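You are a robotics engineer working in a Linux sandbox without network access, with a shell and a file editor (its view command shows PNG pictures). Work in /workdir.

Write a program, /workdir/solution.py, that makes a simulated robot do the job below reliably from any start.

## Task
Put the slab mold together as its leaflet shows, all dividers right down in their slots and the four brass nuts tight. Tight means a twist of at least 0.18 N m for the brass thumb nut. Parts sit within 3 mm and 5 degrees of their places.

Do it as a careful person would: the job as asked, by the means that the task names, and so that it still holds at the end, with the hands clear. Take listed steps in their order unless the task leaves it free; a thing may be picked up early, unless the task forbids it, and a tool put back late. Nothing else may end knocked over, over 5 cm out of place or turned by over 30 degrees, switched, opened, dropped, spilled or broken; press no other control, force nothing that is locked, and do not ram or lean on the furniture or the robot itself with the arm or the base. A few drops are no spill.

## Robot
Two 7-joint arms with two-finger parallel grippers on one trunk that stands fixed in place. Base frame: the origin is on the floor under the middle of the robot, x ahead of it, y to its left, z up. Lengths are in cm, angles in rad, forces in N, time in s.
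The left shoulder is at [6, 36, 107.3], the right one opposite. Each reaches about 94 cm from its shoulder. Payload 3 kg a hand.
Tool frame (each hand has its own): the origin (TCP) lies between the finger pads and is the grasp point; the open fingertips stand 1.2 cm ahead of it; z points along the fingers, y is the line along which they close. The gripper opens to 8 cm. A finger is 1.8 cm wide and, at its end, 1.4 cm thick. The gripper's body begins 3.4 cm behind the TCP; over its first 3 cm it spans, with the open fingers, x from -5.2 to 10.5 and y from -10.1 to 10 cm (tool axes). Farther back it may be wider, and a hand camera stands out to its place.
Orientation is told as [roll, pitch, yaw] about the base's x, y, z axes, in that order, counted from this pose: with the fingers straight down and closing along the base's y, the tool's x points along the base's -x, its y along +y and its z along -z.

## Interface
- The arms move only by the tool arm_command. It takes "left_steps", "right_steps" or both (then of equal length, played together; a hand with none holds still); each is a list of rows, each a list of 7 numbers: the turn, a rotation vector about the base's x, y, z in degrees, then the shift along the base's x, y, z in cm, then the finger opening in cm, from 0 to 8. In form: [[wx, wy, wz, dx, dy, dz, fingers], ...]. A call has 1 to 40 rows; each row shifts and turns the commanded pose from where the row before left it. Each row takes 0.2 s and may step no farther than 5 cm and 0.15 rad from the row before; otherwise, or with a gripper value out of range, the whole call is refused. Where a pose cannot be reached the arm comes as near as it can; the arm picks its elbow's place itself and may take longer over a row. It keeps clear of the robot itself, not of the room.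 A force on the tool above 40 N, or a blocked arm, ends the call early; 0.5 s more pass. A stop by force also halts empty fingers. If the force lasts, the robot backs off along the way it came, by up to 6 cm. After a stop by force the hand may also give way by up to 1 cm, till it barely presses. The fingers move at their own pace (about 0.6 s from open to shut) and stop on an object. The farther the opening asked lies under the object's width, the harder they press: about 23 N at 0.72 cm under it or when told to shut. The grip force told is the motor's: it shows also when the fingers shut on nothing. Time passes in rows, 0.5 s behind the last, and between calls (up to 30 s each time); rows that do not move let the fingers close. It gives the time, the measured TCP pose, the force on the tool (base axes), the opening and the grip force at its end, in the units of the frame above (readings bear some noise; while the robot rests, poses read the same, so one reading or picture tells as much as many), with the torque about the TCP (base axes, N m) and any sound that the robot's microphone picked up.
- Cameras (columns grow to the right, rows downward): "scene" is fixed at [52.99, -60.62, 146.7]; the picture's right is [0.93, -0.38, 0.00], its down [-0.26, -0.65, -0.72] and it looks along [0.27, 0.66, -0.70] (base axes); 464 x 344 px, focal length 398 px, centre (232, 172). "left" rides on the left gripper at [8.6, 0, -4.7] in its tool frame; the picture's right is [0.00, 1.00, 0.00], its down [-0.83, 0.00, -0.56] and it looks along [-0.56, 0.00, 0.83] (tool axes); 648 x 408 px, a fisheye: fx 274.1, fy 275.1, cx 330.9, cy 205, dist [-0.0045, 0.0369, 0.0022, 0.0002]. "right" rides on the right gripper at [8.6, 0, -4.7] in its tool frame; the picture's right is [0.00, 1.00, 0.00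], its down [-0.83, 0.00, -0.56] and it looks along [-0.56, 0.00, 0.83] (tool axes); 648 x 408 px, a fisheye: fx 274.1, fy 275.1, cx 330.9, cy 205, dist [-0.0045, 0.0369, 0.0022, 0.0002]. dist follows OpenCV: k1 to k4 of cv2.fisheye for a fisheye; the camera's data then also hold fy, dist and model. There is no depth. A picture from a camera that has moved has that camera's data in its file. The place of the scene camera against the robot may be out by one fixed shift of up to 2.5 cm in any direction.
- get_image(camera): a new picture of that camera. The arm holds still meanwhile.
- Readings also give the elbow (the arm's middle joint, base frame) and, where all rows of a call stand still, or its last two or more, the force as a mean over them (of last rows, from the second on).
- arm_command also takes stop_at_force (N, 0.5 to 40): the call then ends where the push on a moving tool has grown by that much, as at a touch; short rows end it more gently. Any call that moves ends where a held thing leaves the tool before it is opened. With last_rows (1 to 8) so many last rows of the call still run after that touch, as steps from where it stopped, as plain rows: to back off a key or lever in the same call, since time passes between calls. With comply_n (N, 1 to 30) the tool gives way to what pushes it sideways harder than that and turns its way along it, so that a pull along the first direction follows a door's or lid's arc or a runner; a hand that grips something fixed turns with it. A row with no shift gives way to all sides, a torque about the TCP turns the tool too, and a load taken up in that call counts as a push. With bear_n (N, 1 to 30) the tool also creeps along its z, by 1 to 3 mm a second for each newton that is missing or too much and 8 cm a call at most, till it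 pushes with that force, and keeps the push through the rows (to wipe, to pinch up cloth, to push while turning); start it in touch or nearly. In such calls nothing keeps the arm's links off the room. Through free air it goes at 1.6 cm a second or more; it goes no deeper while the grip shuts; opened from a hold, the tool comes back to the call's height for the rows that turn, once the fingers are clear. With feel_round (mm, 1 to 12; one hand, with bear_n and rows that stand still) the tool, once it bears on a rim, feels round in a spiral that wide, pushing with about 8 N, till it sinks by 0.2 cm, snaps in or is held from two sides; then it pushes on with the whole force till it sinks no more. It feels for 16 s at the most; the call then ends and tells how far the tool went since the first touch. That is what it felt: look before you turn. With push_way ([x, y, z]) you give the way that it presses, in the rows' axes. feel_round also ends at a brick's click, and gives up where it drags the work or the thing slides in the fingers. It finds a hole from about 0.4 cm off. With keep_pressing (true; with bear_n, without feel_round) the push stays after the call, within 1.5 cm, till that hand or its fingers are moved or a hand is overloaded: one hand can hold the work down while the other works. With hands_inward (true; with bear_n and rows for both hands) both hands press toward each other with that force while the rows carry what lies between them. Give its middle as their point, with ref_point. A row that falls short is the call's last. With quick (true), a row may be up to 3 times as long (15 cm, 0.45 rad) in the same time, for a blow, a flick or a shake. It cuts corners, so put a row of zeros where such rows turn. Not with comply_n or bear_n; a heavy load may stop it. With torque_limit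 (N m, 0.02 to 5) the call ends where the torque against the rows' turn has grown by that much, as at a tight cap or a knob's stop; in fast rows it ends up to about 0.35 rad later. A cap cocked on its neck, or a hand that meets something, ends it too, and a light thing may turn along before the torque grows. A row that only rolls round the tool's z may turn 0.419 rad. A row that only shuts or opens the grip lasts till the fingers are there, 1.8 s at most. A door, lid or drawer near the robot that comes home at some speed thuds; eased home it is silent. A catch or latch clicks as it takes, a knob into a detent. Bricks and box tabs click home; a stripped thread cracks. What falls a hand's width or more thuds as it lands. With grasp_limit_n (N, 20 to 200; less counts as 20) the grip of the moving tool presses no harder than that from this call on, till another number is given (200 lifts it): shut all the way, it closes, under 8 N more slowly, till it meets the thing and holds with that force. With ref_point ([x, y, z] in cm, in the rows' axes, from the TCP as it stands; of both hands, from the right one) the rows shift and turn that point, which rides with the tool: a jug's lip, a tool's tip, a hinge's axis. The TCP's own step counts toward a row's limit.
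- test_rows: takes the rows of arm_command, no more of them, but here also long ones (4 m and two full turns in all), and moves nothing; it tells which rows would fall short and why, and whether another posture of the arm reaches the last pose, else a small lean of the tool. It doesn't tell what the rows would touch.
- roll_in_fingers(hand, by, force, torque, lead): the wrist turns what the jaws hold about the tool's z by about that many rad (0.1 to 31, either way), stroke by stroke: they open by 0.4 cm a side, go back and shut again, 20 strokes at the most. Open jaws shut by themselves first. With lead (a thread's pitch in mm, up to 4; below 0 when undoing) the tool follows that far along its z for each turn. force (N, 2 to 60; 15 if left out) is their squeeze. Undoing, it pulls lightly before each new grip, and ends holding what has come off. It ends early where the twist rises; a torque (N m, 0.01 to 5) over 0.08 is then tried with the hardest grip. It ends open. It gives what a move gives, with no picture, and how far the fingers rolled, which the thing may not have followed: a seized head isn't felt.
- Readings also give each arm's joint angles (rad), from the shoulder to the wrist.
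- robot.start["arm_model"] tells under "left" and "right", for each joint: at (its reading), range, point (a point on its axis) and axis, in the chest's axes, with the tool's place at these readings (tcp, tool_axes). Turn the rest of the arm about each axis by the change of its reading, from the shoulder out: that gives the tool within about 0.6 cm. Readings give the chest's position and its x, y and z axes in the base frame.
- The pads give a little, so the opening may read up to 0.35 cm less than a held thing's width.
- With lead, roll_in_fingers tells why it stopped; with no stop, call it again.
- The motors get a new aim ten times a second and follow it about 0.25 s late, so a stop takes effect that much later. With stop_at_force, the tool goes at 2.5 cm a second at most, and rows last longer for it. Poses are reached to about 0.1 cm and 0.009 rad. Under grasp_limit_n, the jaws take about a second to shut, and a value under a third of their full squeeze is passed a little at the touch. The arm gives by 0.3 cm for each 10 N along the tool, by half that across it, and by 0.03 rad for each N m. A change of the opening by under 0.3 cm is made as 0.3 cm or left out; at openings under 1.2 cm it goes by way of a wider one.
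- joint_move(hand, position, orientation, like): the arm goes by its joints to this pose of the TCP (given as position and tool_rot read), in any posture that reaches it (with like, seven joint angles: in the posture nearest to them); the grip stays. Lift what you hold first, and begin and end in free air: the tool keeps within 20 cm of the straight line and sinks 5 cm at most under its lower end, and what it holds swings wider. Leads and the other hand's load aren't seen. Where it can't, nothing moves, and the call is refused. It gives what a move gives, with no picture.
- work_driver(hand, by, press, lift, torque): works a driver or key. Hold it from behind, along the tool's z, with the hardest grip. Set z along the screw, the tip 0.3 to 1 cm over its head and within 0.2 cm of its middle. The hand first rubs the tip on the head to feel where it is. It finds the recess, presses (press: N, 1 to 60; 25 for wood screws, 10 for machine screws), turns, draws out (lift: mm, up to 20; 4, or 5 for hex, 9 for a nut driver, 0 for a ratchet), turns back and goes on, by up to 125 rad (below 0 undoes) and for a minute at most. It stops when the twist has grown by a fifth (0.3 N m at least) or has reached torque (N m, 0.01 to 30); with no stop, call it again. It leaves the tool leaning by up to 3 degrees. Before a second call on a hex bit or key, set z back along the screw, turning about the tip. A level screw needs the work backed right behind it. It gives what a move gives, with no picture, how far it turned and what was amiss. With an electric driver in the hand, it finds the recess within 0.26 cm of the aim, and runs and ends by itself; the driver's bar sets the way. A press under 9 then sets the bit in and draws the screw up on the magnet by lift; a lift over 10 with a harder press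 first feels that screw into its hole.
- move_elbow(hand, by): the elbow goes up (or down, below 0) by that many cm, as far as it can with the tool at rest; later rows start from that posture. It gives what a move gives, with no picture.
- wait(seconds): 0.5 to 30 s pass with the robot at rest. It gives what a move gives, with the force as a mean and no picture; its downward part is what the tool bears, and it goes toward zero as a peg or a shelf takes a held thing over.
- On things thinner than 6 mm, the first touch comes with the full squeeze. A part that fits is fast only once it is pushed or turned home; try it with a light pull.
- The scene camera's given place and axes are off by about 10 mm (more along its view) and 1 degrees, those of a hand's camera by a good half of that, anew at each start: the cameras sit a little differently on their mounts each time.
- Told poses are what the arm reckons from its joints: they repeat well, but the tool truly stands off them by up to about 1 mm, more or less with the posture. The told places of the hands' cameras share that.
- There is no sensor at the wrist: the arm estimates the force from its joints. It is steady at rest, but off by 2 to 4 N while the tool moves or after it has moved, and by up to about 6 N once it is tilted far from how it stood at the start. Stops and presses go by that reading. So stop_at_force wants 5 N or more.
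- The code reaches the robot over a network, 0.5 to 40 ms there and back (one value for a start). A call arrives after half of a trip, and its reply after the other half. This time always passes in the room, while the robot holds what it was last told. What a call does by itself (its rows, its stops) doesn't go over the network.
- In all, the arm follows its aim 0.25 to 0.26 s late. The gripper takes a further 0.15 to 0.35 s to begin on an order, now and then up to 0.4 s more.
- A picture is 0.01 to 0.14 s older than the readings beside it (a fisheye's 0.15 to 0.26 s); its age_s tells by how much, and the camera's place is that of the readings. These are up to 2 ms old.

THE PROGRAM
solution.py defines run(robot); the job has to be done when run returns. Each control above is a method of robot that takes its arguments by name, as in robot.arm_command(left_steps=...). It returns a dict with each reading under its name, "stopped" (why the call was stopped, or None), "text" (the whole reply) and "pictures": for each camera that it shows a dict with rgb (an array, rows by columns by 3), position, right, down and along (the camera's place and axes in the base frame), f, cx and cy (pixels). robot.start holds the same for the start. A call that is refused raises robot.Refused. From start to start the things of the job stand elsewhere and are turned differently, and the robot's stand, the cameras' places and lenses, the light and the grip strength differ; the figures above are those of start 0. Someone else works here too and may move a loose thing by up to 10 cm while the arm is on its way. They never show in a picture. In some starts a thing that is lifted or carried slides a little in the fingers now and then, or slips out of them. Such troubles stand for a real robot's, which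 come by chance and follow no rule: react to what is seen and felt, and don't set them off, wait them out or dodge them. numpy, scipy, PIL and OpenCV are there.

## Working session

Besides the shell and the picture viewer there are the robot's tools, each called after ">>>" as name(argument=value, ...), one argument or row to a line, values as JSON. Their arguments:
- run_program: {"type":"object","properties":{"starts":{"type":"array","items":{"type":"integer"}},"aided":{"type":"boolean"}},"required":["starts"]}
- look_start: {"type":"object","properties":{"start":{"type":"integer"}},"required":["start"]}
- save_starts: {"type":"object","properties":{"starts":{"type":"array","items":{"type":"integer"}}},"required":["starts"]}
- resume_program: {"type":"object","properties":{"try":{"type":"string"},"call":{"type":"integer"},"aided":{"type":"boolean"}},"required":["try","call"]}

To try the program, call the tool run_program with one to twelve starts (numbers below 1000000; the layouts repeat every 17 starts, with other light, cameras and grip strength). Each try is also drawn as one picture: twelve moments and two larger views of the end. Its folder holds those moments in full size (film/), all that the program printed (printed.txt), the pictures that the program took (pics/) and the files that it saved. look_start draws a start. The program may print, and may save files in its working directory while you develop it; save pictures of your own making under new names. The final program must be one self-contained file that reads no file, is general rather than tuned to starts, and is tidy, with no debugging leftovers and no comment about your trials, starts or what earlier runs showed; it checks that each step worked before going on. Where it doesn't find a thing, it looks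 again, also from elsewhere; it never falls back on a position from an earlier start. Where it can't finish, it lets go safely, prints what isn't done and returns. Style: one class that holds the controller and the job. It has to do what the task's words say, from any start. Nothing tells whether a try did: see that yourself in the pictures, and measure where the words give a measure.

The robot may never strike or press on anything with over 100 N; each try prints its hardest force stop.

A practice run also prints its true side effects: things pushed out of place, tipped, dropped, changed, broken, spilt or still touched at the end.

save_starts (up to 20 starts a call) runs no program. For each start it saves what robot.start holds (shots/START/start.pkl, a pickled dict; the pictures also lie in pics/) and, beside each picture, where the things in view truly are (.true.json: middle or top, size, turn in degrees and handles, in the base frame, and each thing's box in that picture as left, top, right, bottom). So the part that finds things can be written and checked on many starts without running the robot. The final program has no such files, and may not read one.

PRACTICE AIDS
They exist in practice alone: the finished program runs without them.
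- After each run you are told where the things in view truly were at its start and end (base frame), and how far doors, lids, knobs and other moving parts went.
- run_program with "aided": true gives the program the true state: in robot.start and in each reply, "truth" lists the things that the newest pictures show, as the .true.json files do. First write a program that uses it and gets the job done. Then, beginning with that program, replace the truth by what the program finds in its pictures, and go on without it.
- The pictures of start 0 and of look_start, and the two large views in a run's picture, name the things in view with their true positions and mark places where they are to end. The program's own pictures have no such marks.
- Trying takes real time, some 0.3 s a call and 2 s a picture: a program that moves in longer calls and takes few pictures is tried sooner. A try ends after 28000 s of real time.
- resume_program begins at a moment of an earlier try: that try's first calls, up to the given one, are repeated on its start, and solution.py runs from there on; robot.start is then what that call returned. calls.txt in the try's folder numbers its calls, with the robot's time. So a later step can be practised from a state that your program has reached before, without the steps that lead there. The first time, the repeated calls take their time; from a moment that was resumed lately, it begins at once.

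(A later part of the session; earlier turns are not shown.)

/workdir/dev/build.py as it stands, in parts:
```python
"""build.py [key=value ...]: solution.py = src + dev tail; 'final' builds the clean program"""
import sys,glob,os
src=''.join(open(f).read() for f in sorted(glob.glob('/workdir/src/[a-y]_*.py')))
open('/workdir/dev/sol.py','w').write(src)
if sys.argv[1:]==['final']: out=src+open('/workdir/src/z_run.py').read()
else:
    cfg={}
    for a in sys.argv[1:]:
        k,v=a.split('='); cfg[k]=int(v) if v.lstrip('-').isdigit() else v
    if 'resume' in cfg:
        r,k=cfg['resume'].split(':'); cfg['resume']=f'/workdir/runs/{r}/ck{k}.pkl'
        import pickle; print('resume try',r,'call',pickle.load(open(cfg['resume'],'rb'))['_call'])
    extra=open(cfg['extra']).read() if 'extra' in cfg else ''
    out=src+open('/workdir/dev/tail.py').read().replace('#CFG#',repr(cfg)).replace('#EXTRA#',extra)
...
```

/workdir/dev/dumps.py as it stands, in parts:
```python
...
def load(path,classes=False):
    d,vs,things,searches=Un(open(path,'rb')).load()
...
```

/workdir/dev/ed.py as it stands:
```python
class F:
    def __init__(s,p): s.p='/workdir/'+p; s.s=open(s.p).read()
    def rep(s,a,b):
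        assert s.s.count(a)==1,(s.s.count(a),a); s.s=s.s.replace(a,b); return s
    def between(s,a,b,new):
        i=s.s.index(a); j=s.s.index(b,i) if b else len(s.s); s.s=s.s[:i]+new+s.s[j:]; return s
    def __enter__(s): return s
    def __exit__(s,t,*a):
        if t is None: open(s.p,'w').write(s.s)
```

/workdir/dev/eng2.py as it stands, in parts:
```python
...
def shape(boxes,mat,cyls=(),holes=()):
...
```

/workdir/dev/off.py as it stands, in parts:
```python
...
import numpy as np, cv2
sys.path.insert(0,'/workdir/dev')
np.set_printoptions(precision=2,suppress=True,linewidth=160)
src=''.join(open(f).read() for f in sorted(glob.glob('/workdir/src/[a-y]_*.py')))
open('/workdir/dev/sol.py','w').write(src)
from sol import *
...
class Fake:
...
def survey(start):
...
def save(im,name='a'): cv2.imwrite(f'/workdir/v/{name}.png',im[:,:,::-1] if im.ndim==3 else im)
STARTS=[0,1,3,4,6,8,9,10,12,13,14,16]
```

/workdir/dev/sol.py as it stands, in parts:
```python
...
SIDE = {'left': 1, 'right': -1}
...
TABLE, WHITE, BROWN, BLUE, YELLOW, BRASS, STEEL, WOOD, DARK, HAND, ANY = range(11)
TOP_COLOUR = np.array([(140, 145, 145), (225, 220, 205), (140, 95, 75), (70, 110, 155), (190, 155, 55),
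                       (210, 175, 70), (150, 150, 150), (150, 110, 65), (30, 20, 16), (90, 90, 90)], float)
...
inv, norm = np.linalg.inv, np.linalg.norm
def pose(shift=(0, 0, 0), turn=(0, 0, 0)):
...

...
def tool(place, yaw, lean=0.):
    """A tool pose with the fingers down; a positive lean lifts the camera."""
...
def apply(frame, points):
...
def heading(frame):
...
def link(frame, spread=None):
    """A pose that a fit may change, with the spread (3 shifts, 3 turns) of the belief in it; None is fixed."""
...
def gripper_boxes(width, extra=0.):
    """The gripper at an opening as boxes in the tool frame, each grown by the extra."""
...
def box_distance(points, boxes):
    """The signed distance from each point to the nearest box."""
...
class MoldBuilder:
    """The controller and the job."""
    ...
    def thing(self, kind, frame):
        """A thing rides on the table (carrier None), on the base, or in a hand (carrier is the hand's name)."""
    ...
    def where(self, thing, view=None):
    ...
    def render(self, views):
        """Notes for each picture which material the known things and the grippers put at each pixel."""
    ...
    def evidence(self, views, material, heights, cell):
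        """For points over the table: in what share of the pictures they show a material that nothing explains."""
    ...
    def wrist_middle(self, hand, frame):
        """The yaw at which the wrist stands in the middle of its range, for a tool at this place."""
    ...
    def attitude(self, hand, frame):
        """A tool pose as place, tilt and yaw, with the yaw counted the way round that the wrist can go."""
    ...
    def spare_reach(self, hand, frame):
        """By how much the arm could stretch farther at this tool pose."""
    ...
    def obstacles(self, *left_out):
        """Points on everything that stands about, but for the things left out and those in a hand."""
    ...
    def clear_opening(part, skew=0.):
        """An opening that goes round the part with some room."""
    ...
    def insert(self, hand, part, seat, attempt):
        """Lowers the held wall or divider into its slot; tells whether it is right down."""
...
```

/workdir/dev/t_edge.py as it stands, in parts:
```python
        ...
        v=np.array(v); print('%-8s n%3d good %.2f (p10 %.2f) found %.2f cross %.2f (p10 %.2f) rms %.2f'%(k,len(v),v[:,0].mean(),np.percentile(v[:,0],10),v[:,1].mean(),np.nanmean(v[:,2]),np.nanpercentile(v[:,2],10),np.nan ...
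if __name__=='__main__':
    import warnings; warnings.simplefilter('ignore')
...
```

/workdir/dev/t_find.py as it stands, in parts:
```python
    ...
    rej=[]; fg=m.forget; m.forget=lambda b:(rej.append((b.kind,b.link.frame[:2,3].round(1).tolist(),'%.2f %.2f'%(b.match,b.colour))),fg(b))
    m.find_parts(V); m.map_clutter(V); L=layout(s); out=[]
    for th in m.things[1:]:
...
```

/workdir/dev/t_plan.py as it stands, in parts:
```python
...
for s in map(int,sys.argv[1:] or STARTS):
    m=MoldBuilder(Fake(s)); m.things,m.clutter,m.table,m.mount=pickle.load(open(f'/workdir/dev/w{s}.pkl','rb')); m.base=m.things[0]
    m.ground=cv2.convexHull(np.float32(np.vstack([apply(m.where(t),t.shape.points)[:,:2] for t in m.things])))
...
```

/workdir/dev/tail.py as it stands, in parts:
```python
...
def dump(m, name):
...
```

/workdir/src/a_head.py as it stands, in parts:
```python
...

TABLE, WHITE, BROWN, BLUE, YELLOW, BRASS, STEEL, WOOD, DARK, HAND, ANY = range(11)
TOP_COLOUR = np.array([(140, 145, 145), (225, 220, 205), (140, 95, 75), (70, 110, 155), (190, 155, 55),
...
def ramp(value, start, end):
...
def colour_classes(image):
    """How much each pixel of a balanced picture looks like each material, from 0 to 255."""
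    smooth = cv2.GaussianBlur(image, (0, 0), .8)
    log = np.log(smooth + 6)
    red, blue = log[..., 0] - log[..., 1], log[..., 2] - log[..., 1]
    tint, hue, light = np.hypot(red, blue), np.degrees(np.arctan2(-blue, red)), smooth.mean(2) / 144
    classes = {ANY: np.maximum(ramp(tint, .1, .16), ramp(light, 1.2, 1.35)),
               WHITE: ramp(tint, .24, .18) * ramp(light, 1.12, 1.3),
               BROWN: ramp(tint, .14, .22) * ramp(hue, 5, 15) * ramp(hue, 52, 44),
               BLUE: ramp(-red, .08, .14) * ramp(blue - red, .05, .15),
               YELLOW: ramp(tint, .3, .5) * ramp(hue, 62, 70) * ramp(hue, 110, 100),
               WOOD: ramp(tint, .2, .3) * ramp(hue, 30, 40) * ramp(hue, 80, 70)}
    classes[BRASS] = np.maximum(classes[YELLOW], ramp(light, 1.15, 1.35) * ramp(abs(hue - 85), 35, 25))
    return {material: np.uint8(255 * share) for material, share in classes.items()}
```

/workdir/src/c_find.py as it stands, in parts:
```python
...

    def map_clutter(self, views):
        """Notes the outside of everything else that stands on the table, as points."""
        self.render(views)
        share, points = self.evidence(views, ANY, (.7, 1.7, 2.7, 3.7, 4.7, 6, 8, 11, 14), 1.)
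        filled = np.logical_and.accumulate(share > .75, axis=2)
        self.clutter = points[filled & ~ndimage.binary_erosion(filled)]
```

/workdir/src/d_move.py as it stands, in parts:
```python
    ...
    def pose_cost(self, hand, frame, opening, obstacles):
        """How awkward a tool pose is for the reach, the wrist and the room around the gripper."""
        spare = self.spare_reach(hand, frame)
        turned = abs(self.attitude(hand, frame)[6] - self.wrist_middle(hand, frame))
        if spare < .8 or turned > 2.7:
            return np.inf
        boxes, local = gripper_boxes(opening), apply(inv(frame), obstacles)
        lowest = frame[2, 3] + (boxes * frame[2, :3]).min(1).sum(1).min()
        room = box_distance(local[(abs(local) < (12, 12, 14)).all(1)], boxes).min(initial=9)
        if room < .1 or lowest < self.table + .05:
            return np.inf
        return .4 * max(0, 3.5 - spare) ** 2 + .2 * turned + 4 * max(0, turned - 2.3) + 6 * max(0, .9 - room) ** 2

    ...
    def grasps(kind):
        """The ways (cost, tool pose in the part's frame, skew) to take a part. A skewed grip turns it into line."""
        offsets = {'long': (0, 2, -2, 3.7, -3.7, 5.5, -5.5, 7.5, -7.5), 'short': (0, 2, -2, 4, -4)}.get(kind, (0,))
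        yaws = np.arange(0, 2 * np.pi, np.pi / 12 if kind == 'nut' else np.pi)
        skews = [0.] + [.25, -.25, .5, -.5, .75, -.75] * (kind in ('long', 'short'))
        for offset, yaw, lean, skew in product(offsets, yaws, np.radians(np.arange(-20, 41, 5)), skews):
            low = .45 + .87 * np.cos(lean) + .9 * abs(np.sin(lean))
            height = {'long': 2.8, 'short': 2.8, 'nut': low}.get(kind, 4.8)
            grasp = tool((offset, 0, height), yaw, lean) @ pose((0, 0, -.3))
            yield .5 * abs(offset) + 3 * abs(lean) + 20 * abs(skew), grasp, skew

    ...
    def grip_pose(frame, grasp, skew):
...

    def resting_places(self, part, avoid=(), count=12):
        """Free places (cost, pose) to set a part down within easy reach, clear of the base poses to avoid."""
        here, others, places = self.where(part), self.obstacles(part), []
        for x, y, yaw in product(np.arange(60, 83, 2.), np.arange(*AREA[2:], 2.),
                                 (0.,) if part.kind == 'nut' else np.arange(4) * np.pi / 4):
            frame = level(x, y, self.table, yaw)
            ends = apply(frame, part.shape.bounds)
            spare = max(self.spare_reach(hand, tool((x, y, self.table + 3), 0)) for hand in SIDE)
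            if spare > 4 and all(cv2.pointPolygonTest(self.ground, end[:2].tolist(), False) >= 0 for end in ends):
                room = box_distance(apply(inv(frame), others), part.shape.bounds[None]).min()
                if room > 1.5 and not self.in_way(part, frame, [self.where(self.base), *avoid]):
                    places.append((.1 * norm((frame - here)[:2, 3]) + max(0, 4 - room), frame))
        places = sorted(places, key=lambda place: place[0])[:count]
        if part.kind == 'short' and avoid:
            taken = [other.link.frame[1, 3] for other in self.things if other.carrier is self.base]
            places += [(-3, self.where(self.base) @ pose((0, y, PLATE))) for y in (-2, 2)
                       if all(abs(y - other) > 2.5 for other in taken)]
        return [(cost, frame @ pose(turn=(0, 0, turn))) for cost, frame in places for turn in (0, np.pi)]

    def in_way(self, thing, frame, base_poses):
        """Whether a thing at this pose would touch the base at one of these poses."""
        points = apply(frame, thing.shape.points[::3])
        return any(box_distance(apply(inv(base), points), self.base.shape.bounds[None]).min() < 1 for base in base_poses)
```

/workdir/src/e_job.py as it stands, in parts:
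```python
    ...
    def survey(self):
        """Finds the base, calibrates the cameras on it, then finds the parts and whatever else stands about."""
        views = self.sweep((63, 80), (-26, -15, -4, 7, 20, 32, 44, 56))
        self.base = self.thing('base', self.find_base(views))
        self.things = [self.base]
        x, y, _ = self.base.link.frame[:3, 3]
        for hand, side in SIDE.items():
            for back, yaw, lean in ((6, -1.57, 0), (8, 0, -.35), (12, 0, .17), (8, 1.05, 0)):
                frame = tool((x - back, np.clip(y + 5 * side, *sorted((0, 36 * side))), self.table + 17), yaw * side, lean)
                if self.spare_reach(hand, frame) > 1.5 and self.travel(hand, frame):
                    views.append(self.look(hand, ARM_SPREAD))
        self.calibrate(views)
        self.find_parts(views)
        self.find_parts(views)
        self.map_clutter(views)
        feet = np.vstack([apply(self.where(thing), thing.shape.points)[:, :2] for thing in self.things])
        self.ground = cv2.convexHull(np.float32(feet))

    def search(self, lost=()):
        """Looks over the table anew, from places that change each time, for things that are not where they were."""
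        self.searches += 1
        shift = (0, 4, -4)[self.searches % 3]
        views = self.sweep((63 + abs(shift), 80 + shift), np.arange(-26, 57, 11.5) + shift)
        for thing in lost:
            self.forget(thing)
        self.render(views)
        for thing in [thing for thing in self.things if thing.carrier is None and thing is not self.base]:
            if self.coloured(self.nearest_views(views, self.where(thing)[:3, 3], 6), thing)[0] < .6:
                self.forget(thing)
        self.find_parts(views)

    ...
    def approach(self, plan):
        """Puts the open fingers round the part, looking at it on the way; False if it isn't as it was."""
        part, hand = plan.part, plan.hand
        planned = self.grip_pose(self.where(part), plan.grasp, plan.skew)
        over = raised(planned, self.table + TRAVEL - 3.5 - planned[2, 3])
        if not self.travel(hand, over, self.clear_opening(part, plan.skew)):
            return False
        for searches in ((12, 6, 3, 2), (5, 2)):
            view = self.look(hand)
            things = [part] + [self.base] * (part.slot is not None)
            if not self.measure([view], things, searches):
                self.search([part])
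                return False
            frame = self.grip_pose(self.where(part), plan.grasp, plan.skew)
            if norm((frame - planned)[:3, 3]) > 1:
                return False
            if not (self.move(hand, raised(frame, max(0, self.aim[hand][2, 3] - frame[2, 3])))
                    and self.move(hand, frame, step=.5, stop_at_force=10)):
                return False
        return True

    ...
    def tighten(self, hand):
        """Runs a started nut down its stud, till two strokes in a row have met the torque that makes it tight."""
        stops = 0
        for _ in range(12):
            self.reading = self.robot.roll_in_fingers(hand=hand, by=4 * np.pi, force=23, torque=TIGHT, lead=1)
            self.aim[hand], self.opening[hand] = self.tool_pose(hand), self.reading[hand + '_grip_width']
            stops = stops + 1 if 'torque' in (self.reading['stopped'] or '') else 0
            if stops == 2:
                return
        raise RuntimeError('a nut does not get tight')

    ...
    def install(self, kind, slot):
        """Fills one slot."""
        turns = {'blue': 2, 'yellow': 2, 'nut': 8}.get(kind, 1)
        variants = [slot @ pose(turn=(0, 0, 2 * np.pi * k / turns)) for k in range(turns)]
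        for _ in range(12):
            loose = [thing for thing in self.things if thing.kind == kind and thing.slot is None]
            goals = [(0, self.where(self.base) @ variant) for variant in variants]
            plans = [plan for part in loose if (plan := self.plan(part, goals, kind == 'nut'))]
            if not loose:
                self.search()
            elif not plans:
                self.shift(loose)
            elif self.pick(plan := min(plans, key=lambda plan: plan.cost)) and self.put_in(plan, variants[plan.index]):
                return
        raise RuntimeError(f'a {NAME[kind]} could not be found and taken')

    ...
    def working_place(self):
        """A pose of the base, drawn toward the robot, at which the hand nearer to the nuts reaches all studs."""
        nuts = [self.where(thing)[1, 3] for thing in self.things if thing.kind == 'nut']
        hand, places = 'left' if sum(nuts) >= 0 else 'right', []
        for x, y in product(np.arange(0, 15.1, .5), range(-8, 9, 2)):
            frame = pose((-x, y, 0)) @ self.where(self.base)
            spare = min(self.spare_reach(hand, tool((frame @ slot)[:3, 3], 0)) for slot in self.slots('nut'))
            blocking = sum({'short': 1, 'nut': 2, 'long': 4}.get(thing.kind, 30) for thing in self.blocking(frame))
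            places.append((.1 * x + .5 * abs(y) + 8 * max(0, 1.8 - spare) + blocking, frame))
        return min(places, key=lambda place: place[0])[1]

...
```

```bash
cd /workdir && export OMP_NUM_THREADS=1 && cat > dev/t_map.py <<'E'
import sys; sys.path.insert(0,'/workdir/dev')
from off import *
def chart(m,title=''):
    S=7; im=np.full((52*S,106*S,3),255,np.uint8)
    px=lambda p:(int((66-p[1])*S),int((104-p[0])*S))
    for p in m.clutter[np.argsort(m.clutter[:,2])]:
        g=int(220-(p[2]-74)*15); cv2.rectangle(im,px(p+.4),px(p-.4),(g,255 if p[2]<77 else g,g),-1)
    for t in m.things:
        for p in apply(m.where(t),t.shape.points[::2]): cv2.circle(im,px(p),1,tuple(int(c*.8) for c in TOP_COLOUR[t.shape.material]),-1)
    for h in SIDE: cv2.circle(im,px(m.shoulder[h]),int(79.6*S),(255,0,0),1)
    cv2.putText(im,title,(5,20),0,.7,(0,0,0),2); return im
if __name__=='__main__':
    ims=[]
    for s in map(int,sys.argv[1:]):
        m=MoldBuilder(Fake(s)); m.things,m.clutter,m.table,m.mount=pickle.load(open(f'/workdir/dev/w{s}.pkl','rb')); m.base=m.things[0]; ims.append(chart(m,str(s)))
    save(np.vstack([np.hstack(ims[k:k+2]) for k in range(0,len(ims),2)]))
E
python dev/t_map.py 1 9 10 14 0 4
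```

```text
(no output)
```

View /workdir/v/a.png

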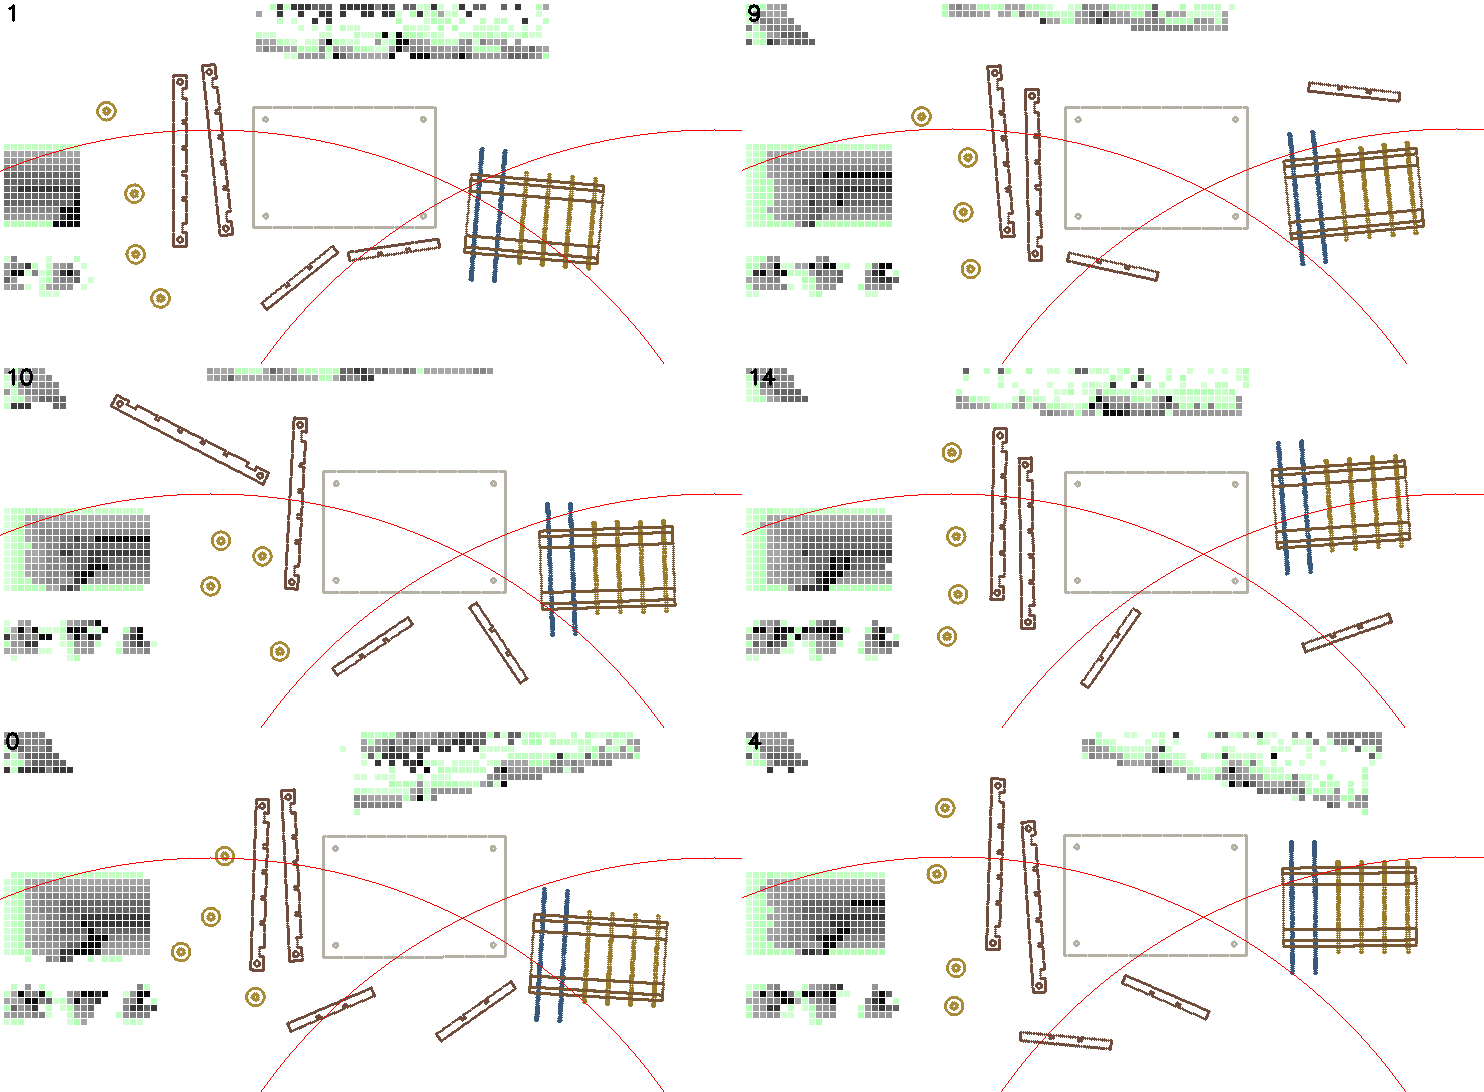

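```bash
cd /workdir && export OMP_NUM_THREADS=1 && cat > /tmp/d.py <<'E'
import sys; sys.path.insert(0,'/workdir/dev')
from off import *
s=9
m=MoldBuilder(Fake(s)); m.things,m.clutter,m.table,m.mount=pickle.load(open(f'/workdir/dev/w{s}.pkl','rb')); m.base=m.things[0]
part=max((t for t in m.things if t.kind=='short'),key=lambda t:t.link.frame[0,3]); here=m.where(part); print(here[:3,3],np.degrees(heading(here)))
others=m.obstacles(part); around=np.vstack([others,apply(here,part.shape.points[::3])])
R=[]
for off,yaw,lean,skew,roll in product((0,2,-2,4,-4,5.5,-5.5),(0,np.pi),np.radians(np.arange(-30,51,10)),(0,.25,-.25,.5,-.5,.75,-.75,1,-1),(0,.15,-.15,.3,-.3)):
    g=tool((off,0,2.8),yaw,lean)@pose((0,0,-.3)); fr=here@pose(g[:3,3])@pose(turn=(0,0,skew))@pose(turn=(roll,0,0))@pose(-g[:3,3])@g
    sp=m.spare_reach('right',fr)
    if sp<.8: continue
    op=min(8,m.clear_opening(part,skew)+4*abs(roll)); b=gripper_boxes(op)
    r1=box_distance(apply(inv(fr),others),b).min(); r2=box_distance(apply(inv(fr),around[len(others):]),b).min()
    tn=abs(m.attitude('right',fr)[6]-m.wrist_middle('right',fr))
    R.append((min(r1,r2),off,yaw,np.degrees(lean),skew,roll,sp,r1,r2,tn))
R=np.array(sorted(R,reverse=True)); print(len(R)); print(R[R[:,5]==0][:8,1:]); print(R[:12,1:])
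E
python /tmp/d.py
```

```text
[ 90.85 -21.46  74.07] 83.62015964918794
411
[[ -5.5    3.14  30.    -0.75   0.     1.82   0.65   0.97   2.94]
 [ -5.5    0.   -30.    -0.75   0.     1.82   0.65   0.97   0.2 ]
 [ -4.     3.14  30.    -1.     0.     2.38   0.64   0.64   2.68]
 [ -4.     3.14  30.    -0.75   0.     1.57   0.57   0.7    2.93]
 [ -2.     3.14  30.    -0.75   0.     1.19   0.65   0.48   2.9 ]
 [ -4.     0.   -30.    -0.75   0.     1.57   0.42   0.7    0.21]
 [  2.     3.14  30.    -1.     0.     0.97   0.64   0.1    2.61]
 [ -5.5    0.   -30.    -1.     0.     2.66   0.08   0.67   0.45]]
[[ -5.5    3.14  40.    -0.75   0.3    0.9    1.39   0.85   2.83]
 [ -5.5    3.14  40.    -0.75   0.15   2.04   0.66   0.92   2.89]
 [ -5.5    3.14  30.    -0.75   0.     1.82   0.65   0.97   2.94]
 [ -5.5    0.   -30.    -0.75   0.     1.82   0.65   0.97   0.2 ]
 [ -4.     3.14  30.    -1.     0.     2.38   0.64   0.64   2.68]
 [ -4.     3.14  30.    -0.75   0.     1.57   0.57   0.7    2.93]
 [ -4.     3.14  30.    -1.     0.15   1.71   0.65   0.55   2.64]
 [ -5.5    3.14  50.    -0.75   0.3    2.16   0.52   0.72   2.8 ]
 [ -2.     3.14  30.    -0.75   0.     1.19   0.65   0.48   2.9 ]
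 [ -5.5    0.    10.     1.    -0.3    0.89   0.45   0.66   1.52]
 [ -5.5    3.14 -10.     1.    -0.3    0.89   0.45   0.66   1.62]
 [ -4.     3.14  30.    -1.     0.3    0.9    0.68   0.44   2.6 ]]
```

```bash
cd /workdir && export OMP_NUM_THREADS=1 && python - <<'E'
import sys; sys.path.insert(0,'dev')
from ed import F
with F('src/d_move.py') as f:
    f.between("        offsets = {'long'","    def resting_places(",'''        wall = kind in ('long', 'short')
        offsets = np.arange(-4, 5) * {'long': 1.85, 'short': 1.35}[kind] if wall else (0,)
        yaws = np.arange(0, 2 * np.pi, np.pi / 12 if kind == 'nut' else np.pi)
        skews = np.arange(-4, 5) / 4 if wall else (0,)
        for offset, yaw, lean, skew in product(offsets, yaws, np.radians(np.arange(-35, 41, 5)), skews):
            height = .45 + .87 * np.cos(lean) + .9 * abs(np.sin(lean)) if kind == 'nut' else 3 if wall else 4.8
            grasp = tool((offset, 0, height), yaw, lean) @ pose((0, 0, -.3))
            yield .5 * abs(offset) + 3 * abs(lean) + 20 * abs(skew), grasp, skew

    @staticmethod
    def skewed(frame, grasp, skew):
        """A part's pose after fingers that close at a skew have turned it into line."""
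        return frame @ pose(grasp[:3, 3]) @ pose(turn=(0, 0, skew)) @ pose(-grasp[:3, 3])

    @staticmethod
    def clear_opening(part, skew=0.):
        """An opening that goes round the part with some room."""
        return max(1.4, np.ptp(part.shape.bounds[:, 1]) + .9 + 4.5 * abs(skew))

    def plan(self, part, goals, limit=np.inf):
        """The cheapest way to take a part, by a grasp within the limit, and set it at one of the goals (cost, pose)."""
        here, others, best = self.where(part), self.obstacles(part), Record(cost=np.inf)
        around, place_costs = np.vstack([others, apply(here, part.shape.points[::3])]), {}
        for (cost, grasp, skew), hand in product(sorted(self.grasps(part.kind), key=lambda way: way[0]), SIDE):
            if cost >= min(best.cost, limit):
                continue
            turned = self.skewed(here, grasp, skew)
            cost += self.pose_cost(hand, turned @ grasp, self.clear_opening(part, skew), around)
            if cost >= best.cost or (skew and self.room(part, turned, others) < .7):
                continue
            for k, (extra, goal) in enumerate(goals):
                key = hand, k, grasp.tobytes()
                if cost + extra < best.cost and key not in place_costs:
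                    place_costs[key] = self.pose_cost(hand, goal @ grasp, self.clear_opening(part), others)
                if cost + extra + place_costs.get(key, np.inf) < best.cost:
                    best = Record(cost=cost + extra + place_costs[key], part=part, hand=hand, grasp=grasp, skew=skew,
                                  goal=goal, index=k)
        return best if np.isfinite(best.cost) else None

    @staticmethod
    def room(thing, frame, points):
        """How far the nearest of the points is from a thing at this pose."""
        return box_distance(apply(inv(frame), points), thing.shape.bounds[None]).min()

''')
    f.rep("room = box_distance(apply(inv(frame), others), part.shape.bounds[None]).min()","room = self.room(part, frame, others)")
    f.rep("any(box_distance(apply(inv(base), points), self.base.shape.bounds[None]).min() < 1 for base","any(self.room(self.base, base, points) < 1 for base")
with F('src/e_job.py') as f:
    f.s=f.s.replace("self.grip_pose(self.where(part), plan.grasp, plan.skew)","self.skewed(self.where(part), plan.grasp, plan.skew) @ plan.grasp")
    f.rep("        for _ in range(12):\n            loose =","        for attempt in range(12):\n            limit = .1 if kind == 'nut' else 3 if kind in ('long', 'short') and attempt < 4 else np.inf\n            loose =")
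    f.rep("self.plan(part, goals, kind == 'nut')","self.plan(part, goals, limit)")
E
(python dev/t_plan.py 0 1 3 4 6 8 > /tmp/a.txt 2>&1 & python dev/t_plan.py 9 10 12 13 14 16 > /tmp/b.txt 2>&1; wait); cat /tmp/a.txt /tmp/b.txt
```

```text
0 lL2 sL-1>B sL3_o1_l-15>B DRAGlL1>(66.4,6.8) lL2_l-5 sL2_l-5 sL1 bR1 bR1 yR1 yR2 yR2 yR2 nL2 nL2 nL3 nL3_l-10>(80,32) nL2 DRAGlL4>(79.9,6.8) 8s
1 lL2_l5 sL0>B sL0_l-15>B DRAGlL1>(71.5,16.8) lL1 sL2_l-5 sL1 bL1 bL1_l-5 yL3_l-10 yL5_l15 yL7_l-20 yL6_l-35 nL2 nL2 nL2 nL4_l-25>(80,44) nL2 DRAGlL6_o-4>(80.0,16.8) 8s
3 lL2 sL-1>B DRAGlL1>(66.0,6.7) lL2_l10 sL1 sR2_l10 bR1 bR1_l-5 yR1 yR2 yR2 yR2 nL2 nL3 nL3 nL7_l-35>(80,30) nL2 DRAGlL4>(80.0,6.7) 5s
4 lL2 sL-1>B sL3>(66,24) DRAGlL1>(66.6,6.9) lL2_l-5 sL1 sL2 bR1 bR1 yR1 yR2 yR2 yR2 nL2 nL2 nL2 nL6_l-35>(80,34) nL2 DRAGlL4>(80.1,6.9) 7s
6 lL3_l15 sL-1>B sL3>(66,28) DRAGlL1>(66.5,6.8) lL4_o-4_l-10 sL1 sL2 bR1 bR1 yR1 yR2 yR2 yR2 nL2 nL2 nL3 nL6 DRAGlL4>(80.0,6.8) 7s
8 lL2 sL-1>B sL5_o5_l-5>B DRAGlL1>(66.5,6.9) lL4_o-2_l-10 sL2_l-5 sL1 bR2_l-5 bR2_l-10 yR1 yR2 yR2 yR2_l-5 nL2 nL2 nL3 nL5_l-35>(80,34) nL2 DRAGlL4>(80.0,6.9) 7s
9 lL2 sL0>B DRAGlL1>(66.0,6.7) lL1 sL1 FAIL a short wall is out of reach bR1 bR1 yR1 yR1 yR2 yR1 nL2 nL1 nL2 nL3_l-15>(82,34) nL2 DRAGlL4>(80.0,6.7) 7s
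10 lL2_l10 sL-1>B sL4_o-3_l-15>B DRAGlL1>(66.0,6.7) lL17_o-8_l40_s-14>(80,24) lL2 sL2_o1 sR1 bR1 bR1 yR1 yR2 yR1 yR2 nL2 nL2 nL2 nL2 DRAGlL4>(80.0,6.7) 9s
12 lL2 sL-1>B sL4_o-3_l-15>B DRAGlL1>(66.0,6.7) lL2 sL2_o1 sR1 bR1 bR1 yR1 yR1 yR2 yR2 nL2 nL2 nL2 nL6_l-35>(80,34) nL2 DRAGlL4>(80.0,6.7) 7s
13 lL2_l10 sL0>B DRAGlL1>(66.4,7.0) lL3_o2_l10 sL1 sR2 bR1_l-5 bR1_l-5 yR2_l-5 yR2_l-5 yR2_l-5 yR2_l-5 nL2 nL2 nL3 nL5_l-35>(80,34) nL2 DRAGlL4>(79.9,7.0) 5s
14 lL9_o-7>(76,24) lL2 sL0>B DRAGlL1>(66.4,6.8) lL2_l10 sL1 sR2 bR2_l-15 bR2_l-10 yR2_l-5 yR2_l-5 yR2_l-5 yR3_l-10 nL2 nL2 nL2 nL5_l-35>(80,32) nL2 DRAGlL4>(79.9,6.8) 10s
16 lL2 sL-1>B sL4>(78,24) DRAGlL1>(66.1,6.8) lL1 sL2 sL2 bR1 bR1 yR1 yR1 yR2 yR2 nL2 nL2 nL3 nL5 DRAGlL4>(80.1,6.8) 6s
```

```bash
cd /workdir && export OMP_NUM_THREADS=1 && python - <<'E'
import sys; sys.path.insert(0,'dev')
from ed import F
with F('src/d_move.py') as f:
    f.rep("lowest = frame[2, 3] + (boxes * frame[2, :3]).min(1).sum(1).min()","lowest = frame[2, 3] + (boxes[:6] * frame[2, :3]).min(1).sum(1).min()")
    f.rep("lowest < self.table + .05","lowest < self.table + 1")
    f.rep("3 * abs(lean) + 20","max(3 * lean, -4 * lean) + 20")
E
cat > /tmp/d.py <<'E'
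import sys; sys.path.insert(0,'/workdir/dev')
from off import *
s=9
m=MoldBuilder(Fake(s)); m.things,m.clutter,m.table,m.mount=pickle.load(open(f'/workdir/dev/w{s}.pkl','rb')); m.base=m.things[0]
m.ground=cv2.convexHull(np.float32(np.vstack([apply(m.where(t),t.shape.points)[:,:2] for t in m.things])))
m.base.link.frame[0,3]=66
part=max((t for t in m.things if t.kind=='short'),key=lambda t:t.link.frame[0,3]); here=m.where(part)
others=m.obstacles(part); around=np.vstack([others,apply(here,part.shape.points[::3])])
G=m.resting_places(part); print([(round(c,1),*f[:2,3],round(heading(f),1)) for c,f in G[::2]])
for c,g,sk in m.grasps('short'):
    t=m.skewed(here,g,sk); pc=m.pose_cost('right',t@g,m.clear_opening(part,sk),around)
    if pc<np.inf: print('%.1f %.1f off %.1f lean %.0f skew %.2f room %.2f'%(c,pc,g[0,3],np.degrees(np.arcsin(g[2,0])),sk,m.room(part,t,others)),min(m.pose_cost('right',f@g,2.1,others) for _,f in G))
E
python /tmp/d.py | sed 's/np.float64//g'
```

```text
[((4.8), (78.0), (12.0), (1.6)), ((5.0), (78.0), (14.0), (1.6))]
20.1 1.9 off -5.6 lean -35 skew -0.75 room 5.81 inf
15.1 3.8 off -5.6 lean -35 skew -0.50 room 5.80 inf
24.8 3.7 off -5.6 lean -30 skew -1.00 room 5.88 inf
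19.8 1.2 off -5.6 lean -30 skew -0.75 room 5.79 inf
24.4 3.4 off -5.5 lean -25 skew -1.00 room 5.86 inf
19.4 2.4 off -5.5 lean -25 skew -0.75 room 5.78 inf
24.0 4.0 off -5.5 lean 25 skew -1.00 room 5.86 inf
19.5 2.7 off -4.2 lean -35 skew -0.75 room 5.01 inf
14.5 4.2 off -4.2 lean -35 skew -0.50 room 5.27 inf
19.1 2.0 off -4.2 lean -30 skew -0.75 room 5.00 inf
18.8 3.0 off -4.2 lean -25 skew -0.75 room 4.98 inf
23.3 4.1 off -4.2 lean 25 skew -1.00 room 4.73 inf
23.6 3.0 off -4.2 lean 30 skew -1.00 room 4.74 inf
23.9 4.6 off -4.2 lean 35 skew -1.00 room 4.76 inf
22.7 7.2 off -2.8 lean 25 skew -1.00 room 3.69 inf
22.0 7.7 off -1.5 lean 25 skew -1.00 room 2.80 inf
```

```bash
cd /workdir && export OMP_NUM_THREADS=1 && cat > /tmp/d.py <<'E'
import sys; sys.path.insert(0,'/workdir/dev')
from off import *
ims=[]
for s in STARTS:
    m,V=survey(s); m.things,m.clutter,m.table,m.mount=pickle.load(open(f'/workdir/dev/w{s}.pkl','rb')); m.base=m.things[0]
    m.render(V)
    for v in V: v.classes[STEEL]=np.uint8((v.image.mean(2)/144*170).clip(0,255))
    sh,pts=m.evidence(V,STEEL,[0],1.); 
    ims.append(cv2.resize(cv2.applyColorMap(np.uint8(sh[::-1,::-1,0]*255),cv2.COLORMAP_TURBO)[:,:,::-1],None,fx=4,fy=4,interpolation=0))
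    print(s,(sh[:8,20:60,0].mean(1)*1.5).round(2))
save(np.vstack([np.hstack(ims[k:k+3]) for k in range(0,12,3)]))
E
python /tmp/d.py
```

```text
0 [0.38 0.37 0.4  0.42 1.   0.97 0.92 0.87]
1 [0.36 0.33 0.34 0.36 1.02 1.02 1.02 1.01]
3 [0.38 0.35 0.38 0.4  1.11 1.11 1.11 1.1 ]
4 [0.39 0.4  0.42 0.44 0.9  0.86 0.91 0.95]
6 [0.39 0.38 0.41 0.42 0.92 0.85 0.76 0.71]
8 [0.4  0.38 0.4  0.41 1.   0.98 0.95 0.94]
9 [0.39 0.37 0.39 0.4  1.01 1.01 1.02 1.01]
10 [0.41 0.38 0.4  0.41 0.97 0.92 0.88 0.85]
12 [0.42 0.39 0.43 0.45 0.8  0.86 0.89 0.84]
13 [0.39 0.4  0.39 0.4  0.96 0.94 0.91 0.87]
14 [0.39 0.36 0.38 0.4  0.93 0.93 0.92 0.91]
16 [0.4  0.37 0.38 0.39 1.   0.97 0.94 0.89]
```

View /workdir/v/a.png

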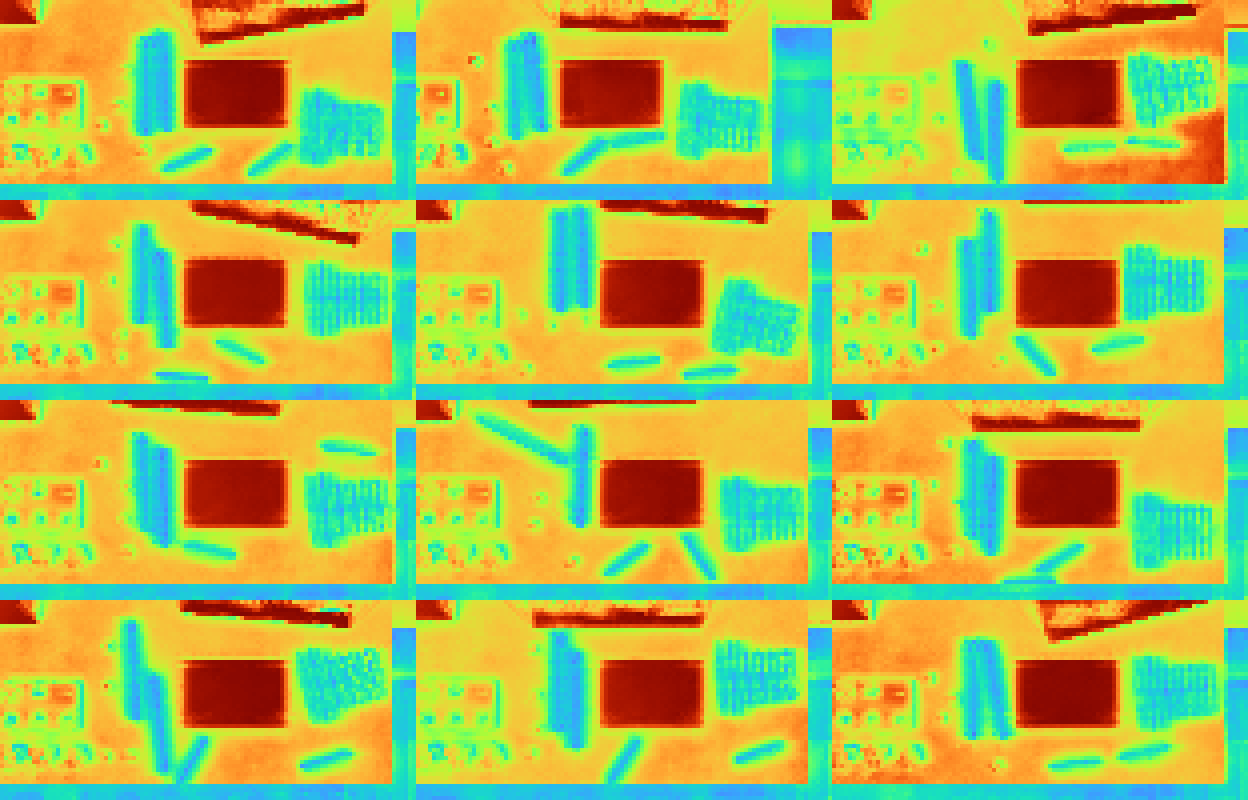

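```bash
cd /workdir && export OMP_NUM_THREADS=1 && python - <<'E'
import sys; sys.path.insert(0,'dev')
from ed import F
with F('src/a_head.py') as f:
    f.rep("DARK, HAND, ANY = range(11)","DARK, HAND, ANY, LIT = range(12)")
    f.rep("               WHITE: ramp(tint","               LIT: ramp(light, .7, .9),\n               WHITE: ramp(tint")
with F('src/c_find.py') as f:
    f.between("    def map_clutter(",None,'''    def map_table(self, views):
        """Notes the outline of the table's top, and the outside of everything else that stands on it as points."""
        self.render(views)
        share, points = self.evidence(views, LIT, [0], 1.)
        patches = ndimage.label(ndimage.binary_opening((share[..., 0] > .5) & (points[:, :, 0, 0] < 92)))[0]
        top = np.bincount(patches.ravel())[patches] * (patches > 0) > 60
        self.ground = cv2.convexHull(np.float32(points[top][:, 0, :2]))
        share, points = self.evidence(views, ANY, (.7, 1.7, 2.7, 3.7, 4.7, 6, 8, 11, 14), 1.)
        filled = np.logical_and.accumulate(share > .75, axis=2)
        self.clutter = points[filled & ~ndimage.binary_erosion(filled)]

    def margin(self, thing, frame):
        """How far inside the table's edge a thing at this pose stands."""
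        corners = apply(frame, list(product(*thing.shape.bounds.T)))
        return min(cv2.pointPolygonTest(self.ground, corner[:2].tolist(), True) for corner in corners)

''')
with F('src/d_move.py') as f:
    f.rep("            ends = apply(frame, part.shape.bounds)\n","")
    f.rep("if spare > 4 and all(cv2.pointPolygonTest(self.ground, end[:2].tolist(), False) >= 0 for end in ends):","if spare > 4 and self.margin(part, frame) > 2:")
with F('src/e_job.py') as f:
    f.between("        self.map_clutter(views)","    def search(","        self.map_table(views)\n\n")
    f.rep("            places.append((.1 * x + .5 * abs(y) + 8 * max(0, 1.8 - spare) + blocking, frame))","            overhang = max(0, -1.5 - self.margin(self.base, frame))\n            places.append((.1 * x + .5 * abs(y) + 8 * max(0, 1.8 - spare) + 20 * overhang + blocking, frame))")
with F('dev/t_plan.py') as f:
    f.between("    m.ground=cv2","    out=[]","    m.ground=pickle.load(open(f'/workdir/dev/g{s}.pkl','rb'))\n")
with F('dev/t_find.py') as f: f.rep("m.map_clutter(V)","m.map_table(V)")
E
cat > /tmp/d.py <<'E'
import sys; sys.path.insert(0,'/workdir/dev')
from off import *
for s in STARTS:
    m,V=survey(s); m.things,m.clutter,m.table,m.mount=pickle.load(open(f'/workdir/dev/w{s}.pkl','rb')); m.base=m.things[0]
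    m.map_table(V); print(s,m.ground.reshape(-1,2).astype(int).tolist()); pickle.dump(m.ground,open(f'/workdir/dev/g{s}.pkl','wb'))
E
python /tmp/d.py; (python dev/t_plan.py 0 1 3 4 6 8 > /tmp/a.txt 2>&1 & python dev/t_plan.py 9 10 12 13 14 16 > /tmp/b.txt 2>&1; wait); cat /tmp/a.txt /tmp/b.txt
```

```text
0 [[91, 64], [90, 65], [59, 65], [58, 64], [58, -31], [59, -32], [90, -32], [91, -31]]
1 [[91, 64], [90, 65], [59, 65], [58, 64], [58, -21], [59, -22], [61, -23], [87, -23], [90, -22], [91, -21]]
3 [[91, 64], [90, 65], [86, 65], [59, 61], [58, 60], [58, -32], [59, -33], [90, -33], [91, -32]]
4 [[91, 64], [90, 65], [59, 65], [58, 64], [58, -31], [59, -32], [90, -32], [91, -31]]
6 [[91, 64], [90, 65], [59, 65], [58, 64], [58, -32], [59, -33], [84, -33], [90, -32], [91, -31]]
8 [[91, 64], [90, 65], [59, 65], [58, 64], [58, -31], [59, -32], [90, -32], [91, -31]]
9 [[91, 64], [90, 65], [59, 65], [58, 64], [58, -32], [59, -33], [90, -33], [91, -32]]
10 [[91, 64], [90, 65], [59, 65], [58, 64], [58, -31], [59, -32], [61, -33], [64, -33], [90, -32], [91, -31]]
12 [[91, 64], [90, 65], [59, 65], [58, 64], [58, -31], [59, -32], [61, -33], [86, -33], [90, -32], [91, -31]]
13 [[91, 64], [90, 65], [59, 65], [58, 64], [58, -31], [59, -32], [78, -32], [79, -31], [88, -5], [91, 20]]
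14 [[91, 64], [90, 65], [59, 65], [58, 64], [58, -31], [59, -32], [79, -32], [80, -31], [91, -7]]
16 [[91, 64], [90, 65], [59, 65], [58, 64], [58, -31], [59, -32], [63, -33], [66, -33], [74, -32], [75, -31], [91, -9]]
0 lL2 sL-1>B sL4_o1_l-15>B DRAGlL1>(66.4,6.8) lL2_l-5 sL2 sL1 bR1 bR1 yR1 yR2 yR2 yR2 nL2 nL2 nL3 nL3_l-10>(82,36) nL2 DRAGlL4>(79.9,6.8) 9s
1 lL2_l5 sL0>B sL2_l-5>B DRAGlL1>(71.5,16.8) lL1 sL2 sL1 bL1 bL1_l-5 yL3_l10 yL5_l15 yL7_l20 yL6_l40 nL2 nL2 nL2 nL4_l-25>(80,44) nL2 DRAGlL6_o-4>(80.0,16.8) 9s
3 lL2 sL-1>B DRAGlL1>(66.0,6.7) lL2_l10 sL1 sR2_l10 bR1 bR1_l-5 yR1 yR2 yR2 yR2 nL2 nL3 nL3 nL7_l40>(80,32) nL2 DRAGlL4>(80.0,6.7) 5s
4 lL2 sL-1>B sL3>(68,24) DRAGlL1>(66.6,6.9) lL2_l-5 sL1 sL2 bR1 bR1 yR1 yR2 yR2 yR2 nL2 nL2 nL2 nL6_l40>(80,34) nL2 DRAGlL4>(80.1,6.9) 8s
6 lL3_l15 sL-1>B sL3>(66,28) DRAGlL1>(66.5,6.8) lL4_o-4_l-10 sL1 sL2 bR1 bR1 yR1 yR2 yR2 yR2 nL2 nL2 nL3 nL6 DRAGlL4>(80.0,6.8) 7s
8 lL2 sL-1>B sR4_o-1_l-15>(66,-14) DRAGlL1>(66.5,6.9) lL3_o-2_l-10 sL1 sR2 bR2_l-5 bR2_l-10 yR1 yR2 yR2 yR2_l-5 nL2 nL2 nL3 nL6_l35>(80,34) nL2 DRAGlL4>(80.0,6.9) 7s
Traceback (most recent call last):
  File "/workdir/dev/t_plan.py", line 4, in <module>
    m=MoldBuilder(Fake(s)); m.things,m.clutter,m.table,m.mount=pickle.load(open(f'/workdir/dev/w{s}.pkl','rb')); m.base=m.things[0]
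      ^^^^^^^^^^^
NameError: name 'MoldBuilder' is not defined
```

```bash
cd /workdir && export OMP_NUM_THREADS=1 && sed -i "s|^open('/workdir/dev/sol.py','w').write(src)|if open('/workdir/dev/sol.py').read()!=src:\n    import os; open('/tmp/sol%d'%os.getpid(),'w').write(src); os.system('cp /tmp/sol%d /workdir/dev/.s%d; mv /workdir/dev/.s%d /workdir/dev/sol.py'%((os.getpid(),)*3))|" dev/off.py && (python dev/t_plan.py 9 10 12 > /tmp/a.txt 2>&1 & python dev/t_plan.py 13 14 16 > /tmp/b.txt 2>&1; wait); cat /tmp/a.txt /tmp/b.txt; python dev/build.py dump=1 extra=dev/x_nut.py
```

```text
9 lL2 sL0>B DRAGlL1>(66.0,6.7) lL1 sL1 sR22_o-4_l-35_s-28>(62,-24) sR2 bR1 bR1 yR1 yR1 yR2 yR1 nL2 nL2 nL2 nL4_l-15>(82,34) nL2 DRAGlL4>(80.0,6.7) 8s
10 lL2_l10 sL-1>B sL4_o-3_l-15>B DRAGlL1>(66.0,6.7) lL18_o-8_l-35_s-14>(76,22) lL3_o-4 sL2_o1 sR1 bR1 bR1 yR1 yR2 yR1 yR2 nL2 nL2 nL2 nL2 DRAGlL4>(80.0,6.7) 10s
12 lL2 sL-1>B sL4_o-3_l-15>B DRAGlL1>(66.0,6.7) lL2 sL2_o1 sR1 bR1 bR1 yR1 yR1 yR2 yR2 nL2 nL2 nL2 nL6_l40>(80,34) nL2 DRAGlL4>(80.0,6.7) 8s
13 lL2_l10 sL0>B DRAGlL1>(66.4,7.0) lL3_o2_l10 sL1 sR2 bR1_l-5 bR1_l-5 yR2_l-5 yR2_l-5 yR2_l-5 yR2_l-5 nL2 nL2 nL3 nL6_l40>(80,34) nL2 DRAGlL4>(79.9,7.0) 6s
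14 lL9_o-7>(76,24) lL2 sL0>B DRAGlL1>(66.4,6.8) lL2_l10 sL1 sR2 bR3_l-10 bR2_l-15 yR2_l-5 yR2_l-5 yR2_l-5 yR3_l-10 nL2 nL2 nL2 nL5_l35>(80,34) nL2 DRAGlL4>(79.9,6.8) 11s
16 lL2 sL-1>B sL3>(62,-14) DRAGlL1>(66.1,6.8) lL1 sL2 sL1 bR1 bR1 yR1 yR1 yR2 yR2 nL2 nL2 nL3 nL5 DRAGlL4>(80.1,6.8) 6s
```

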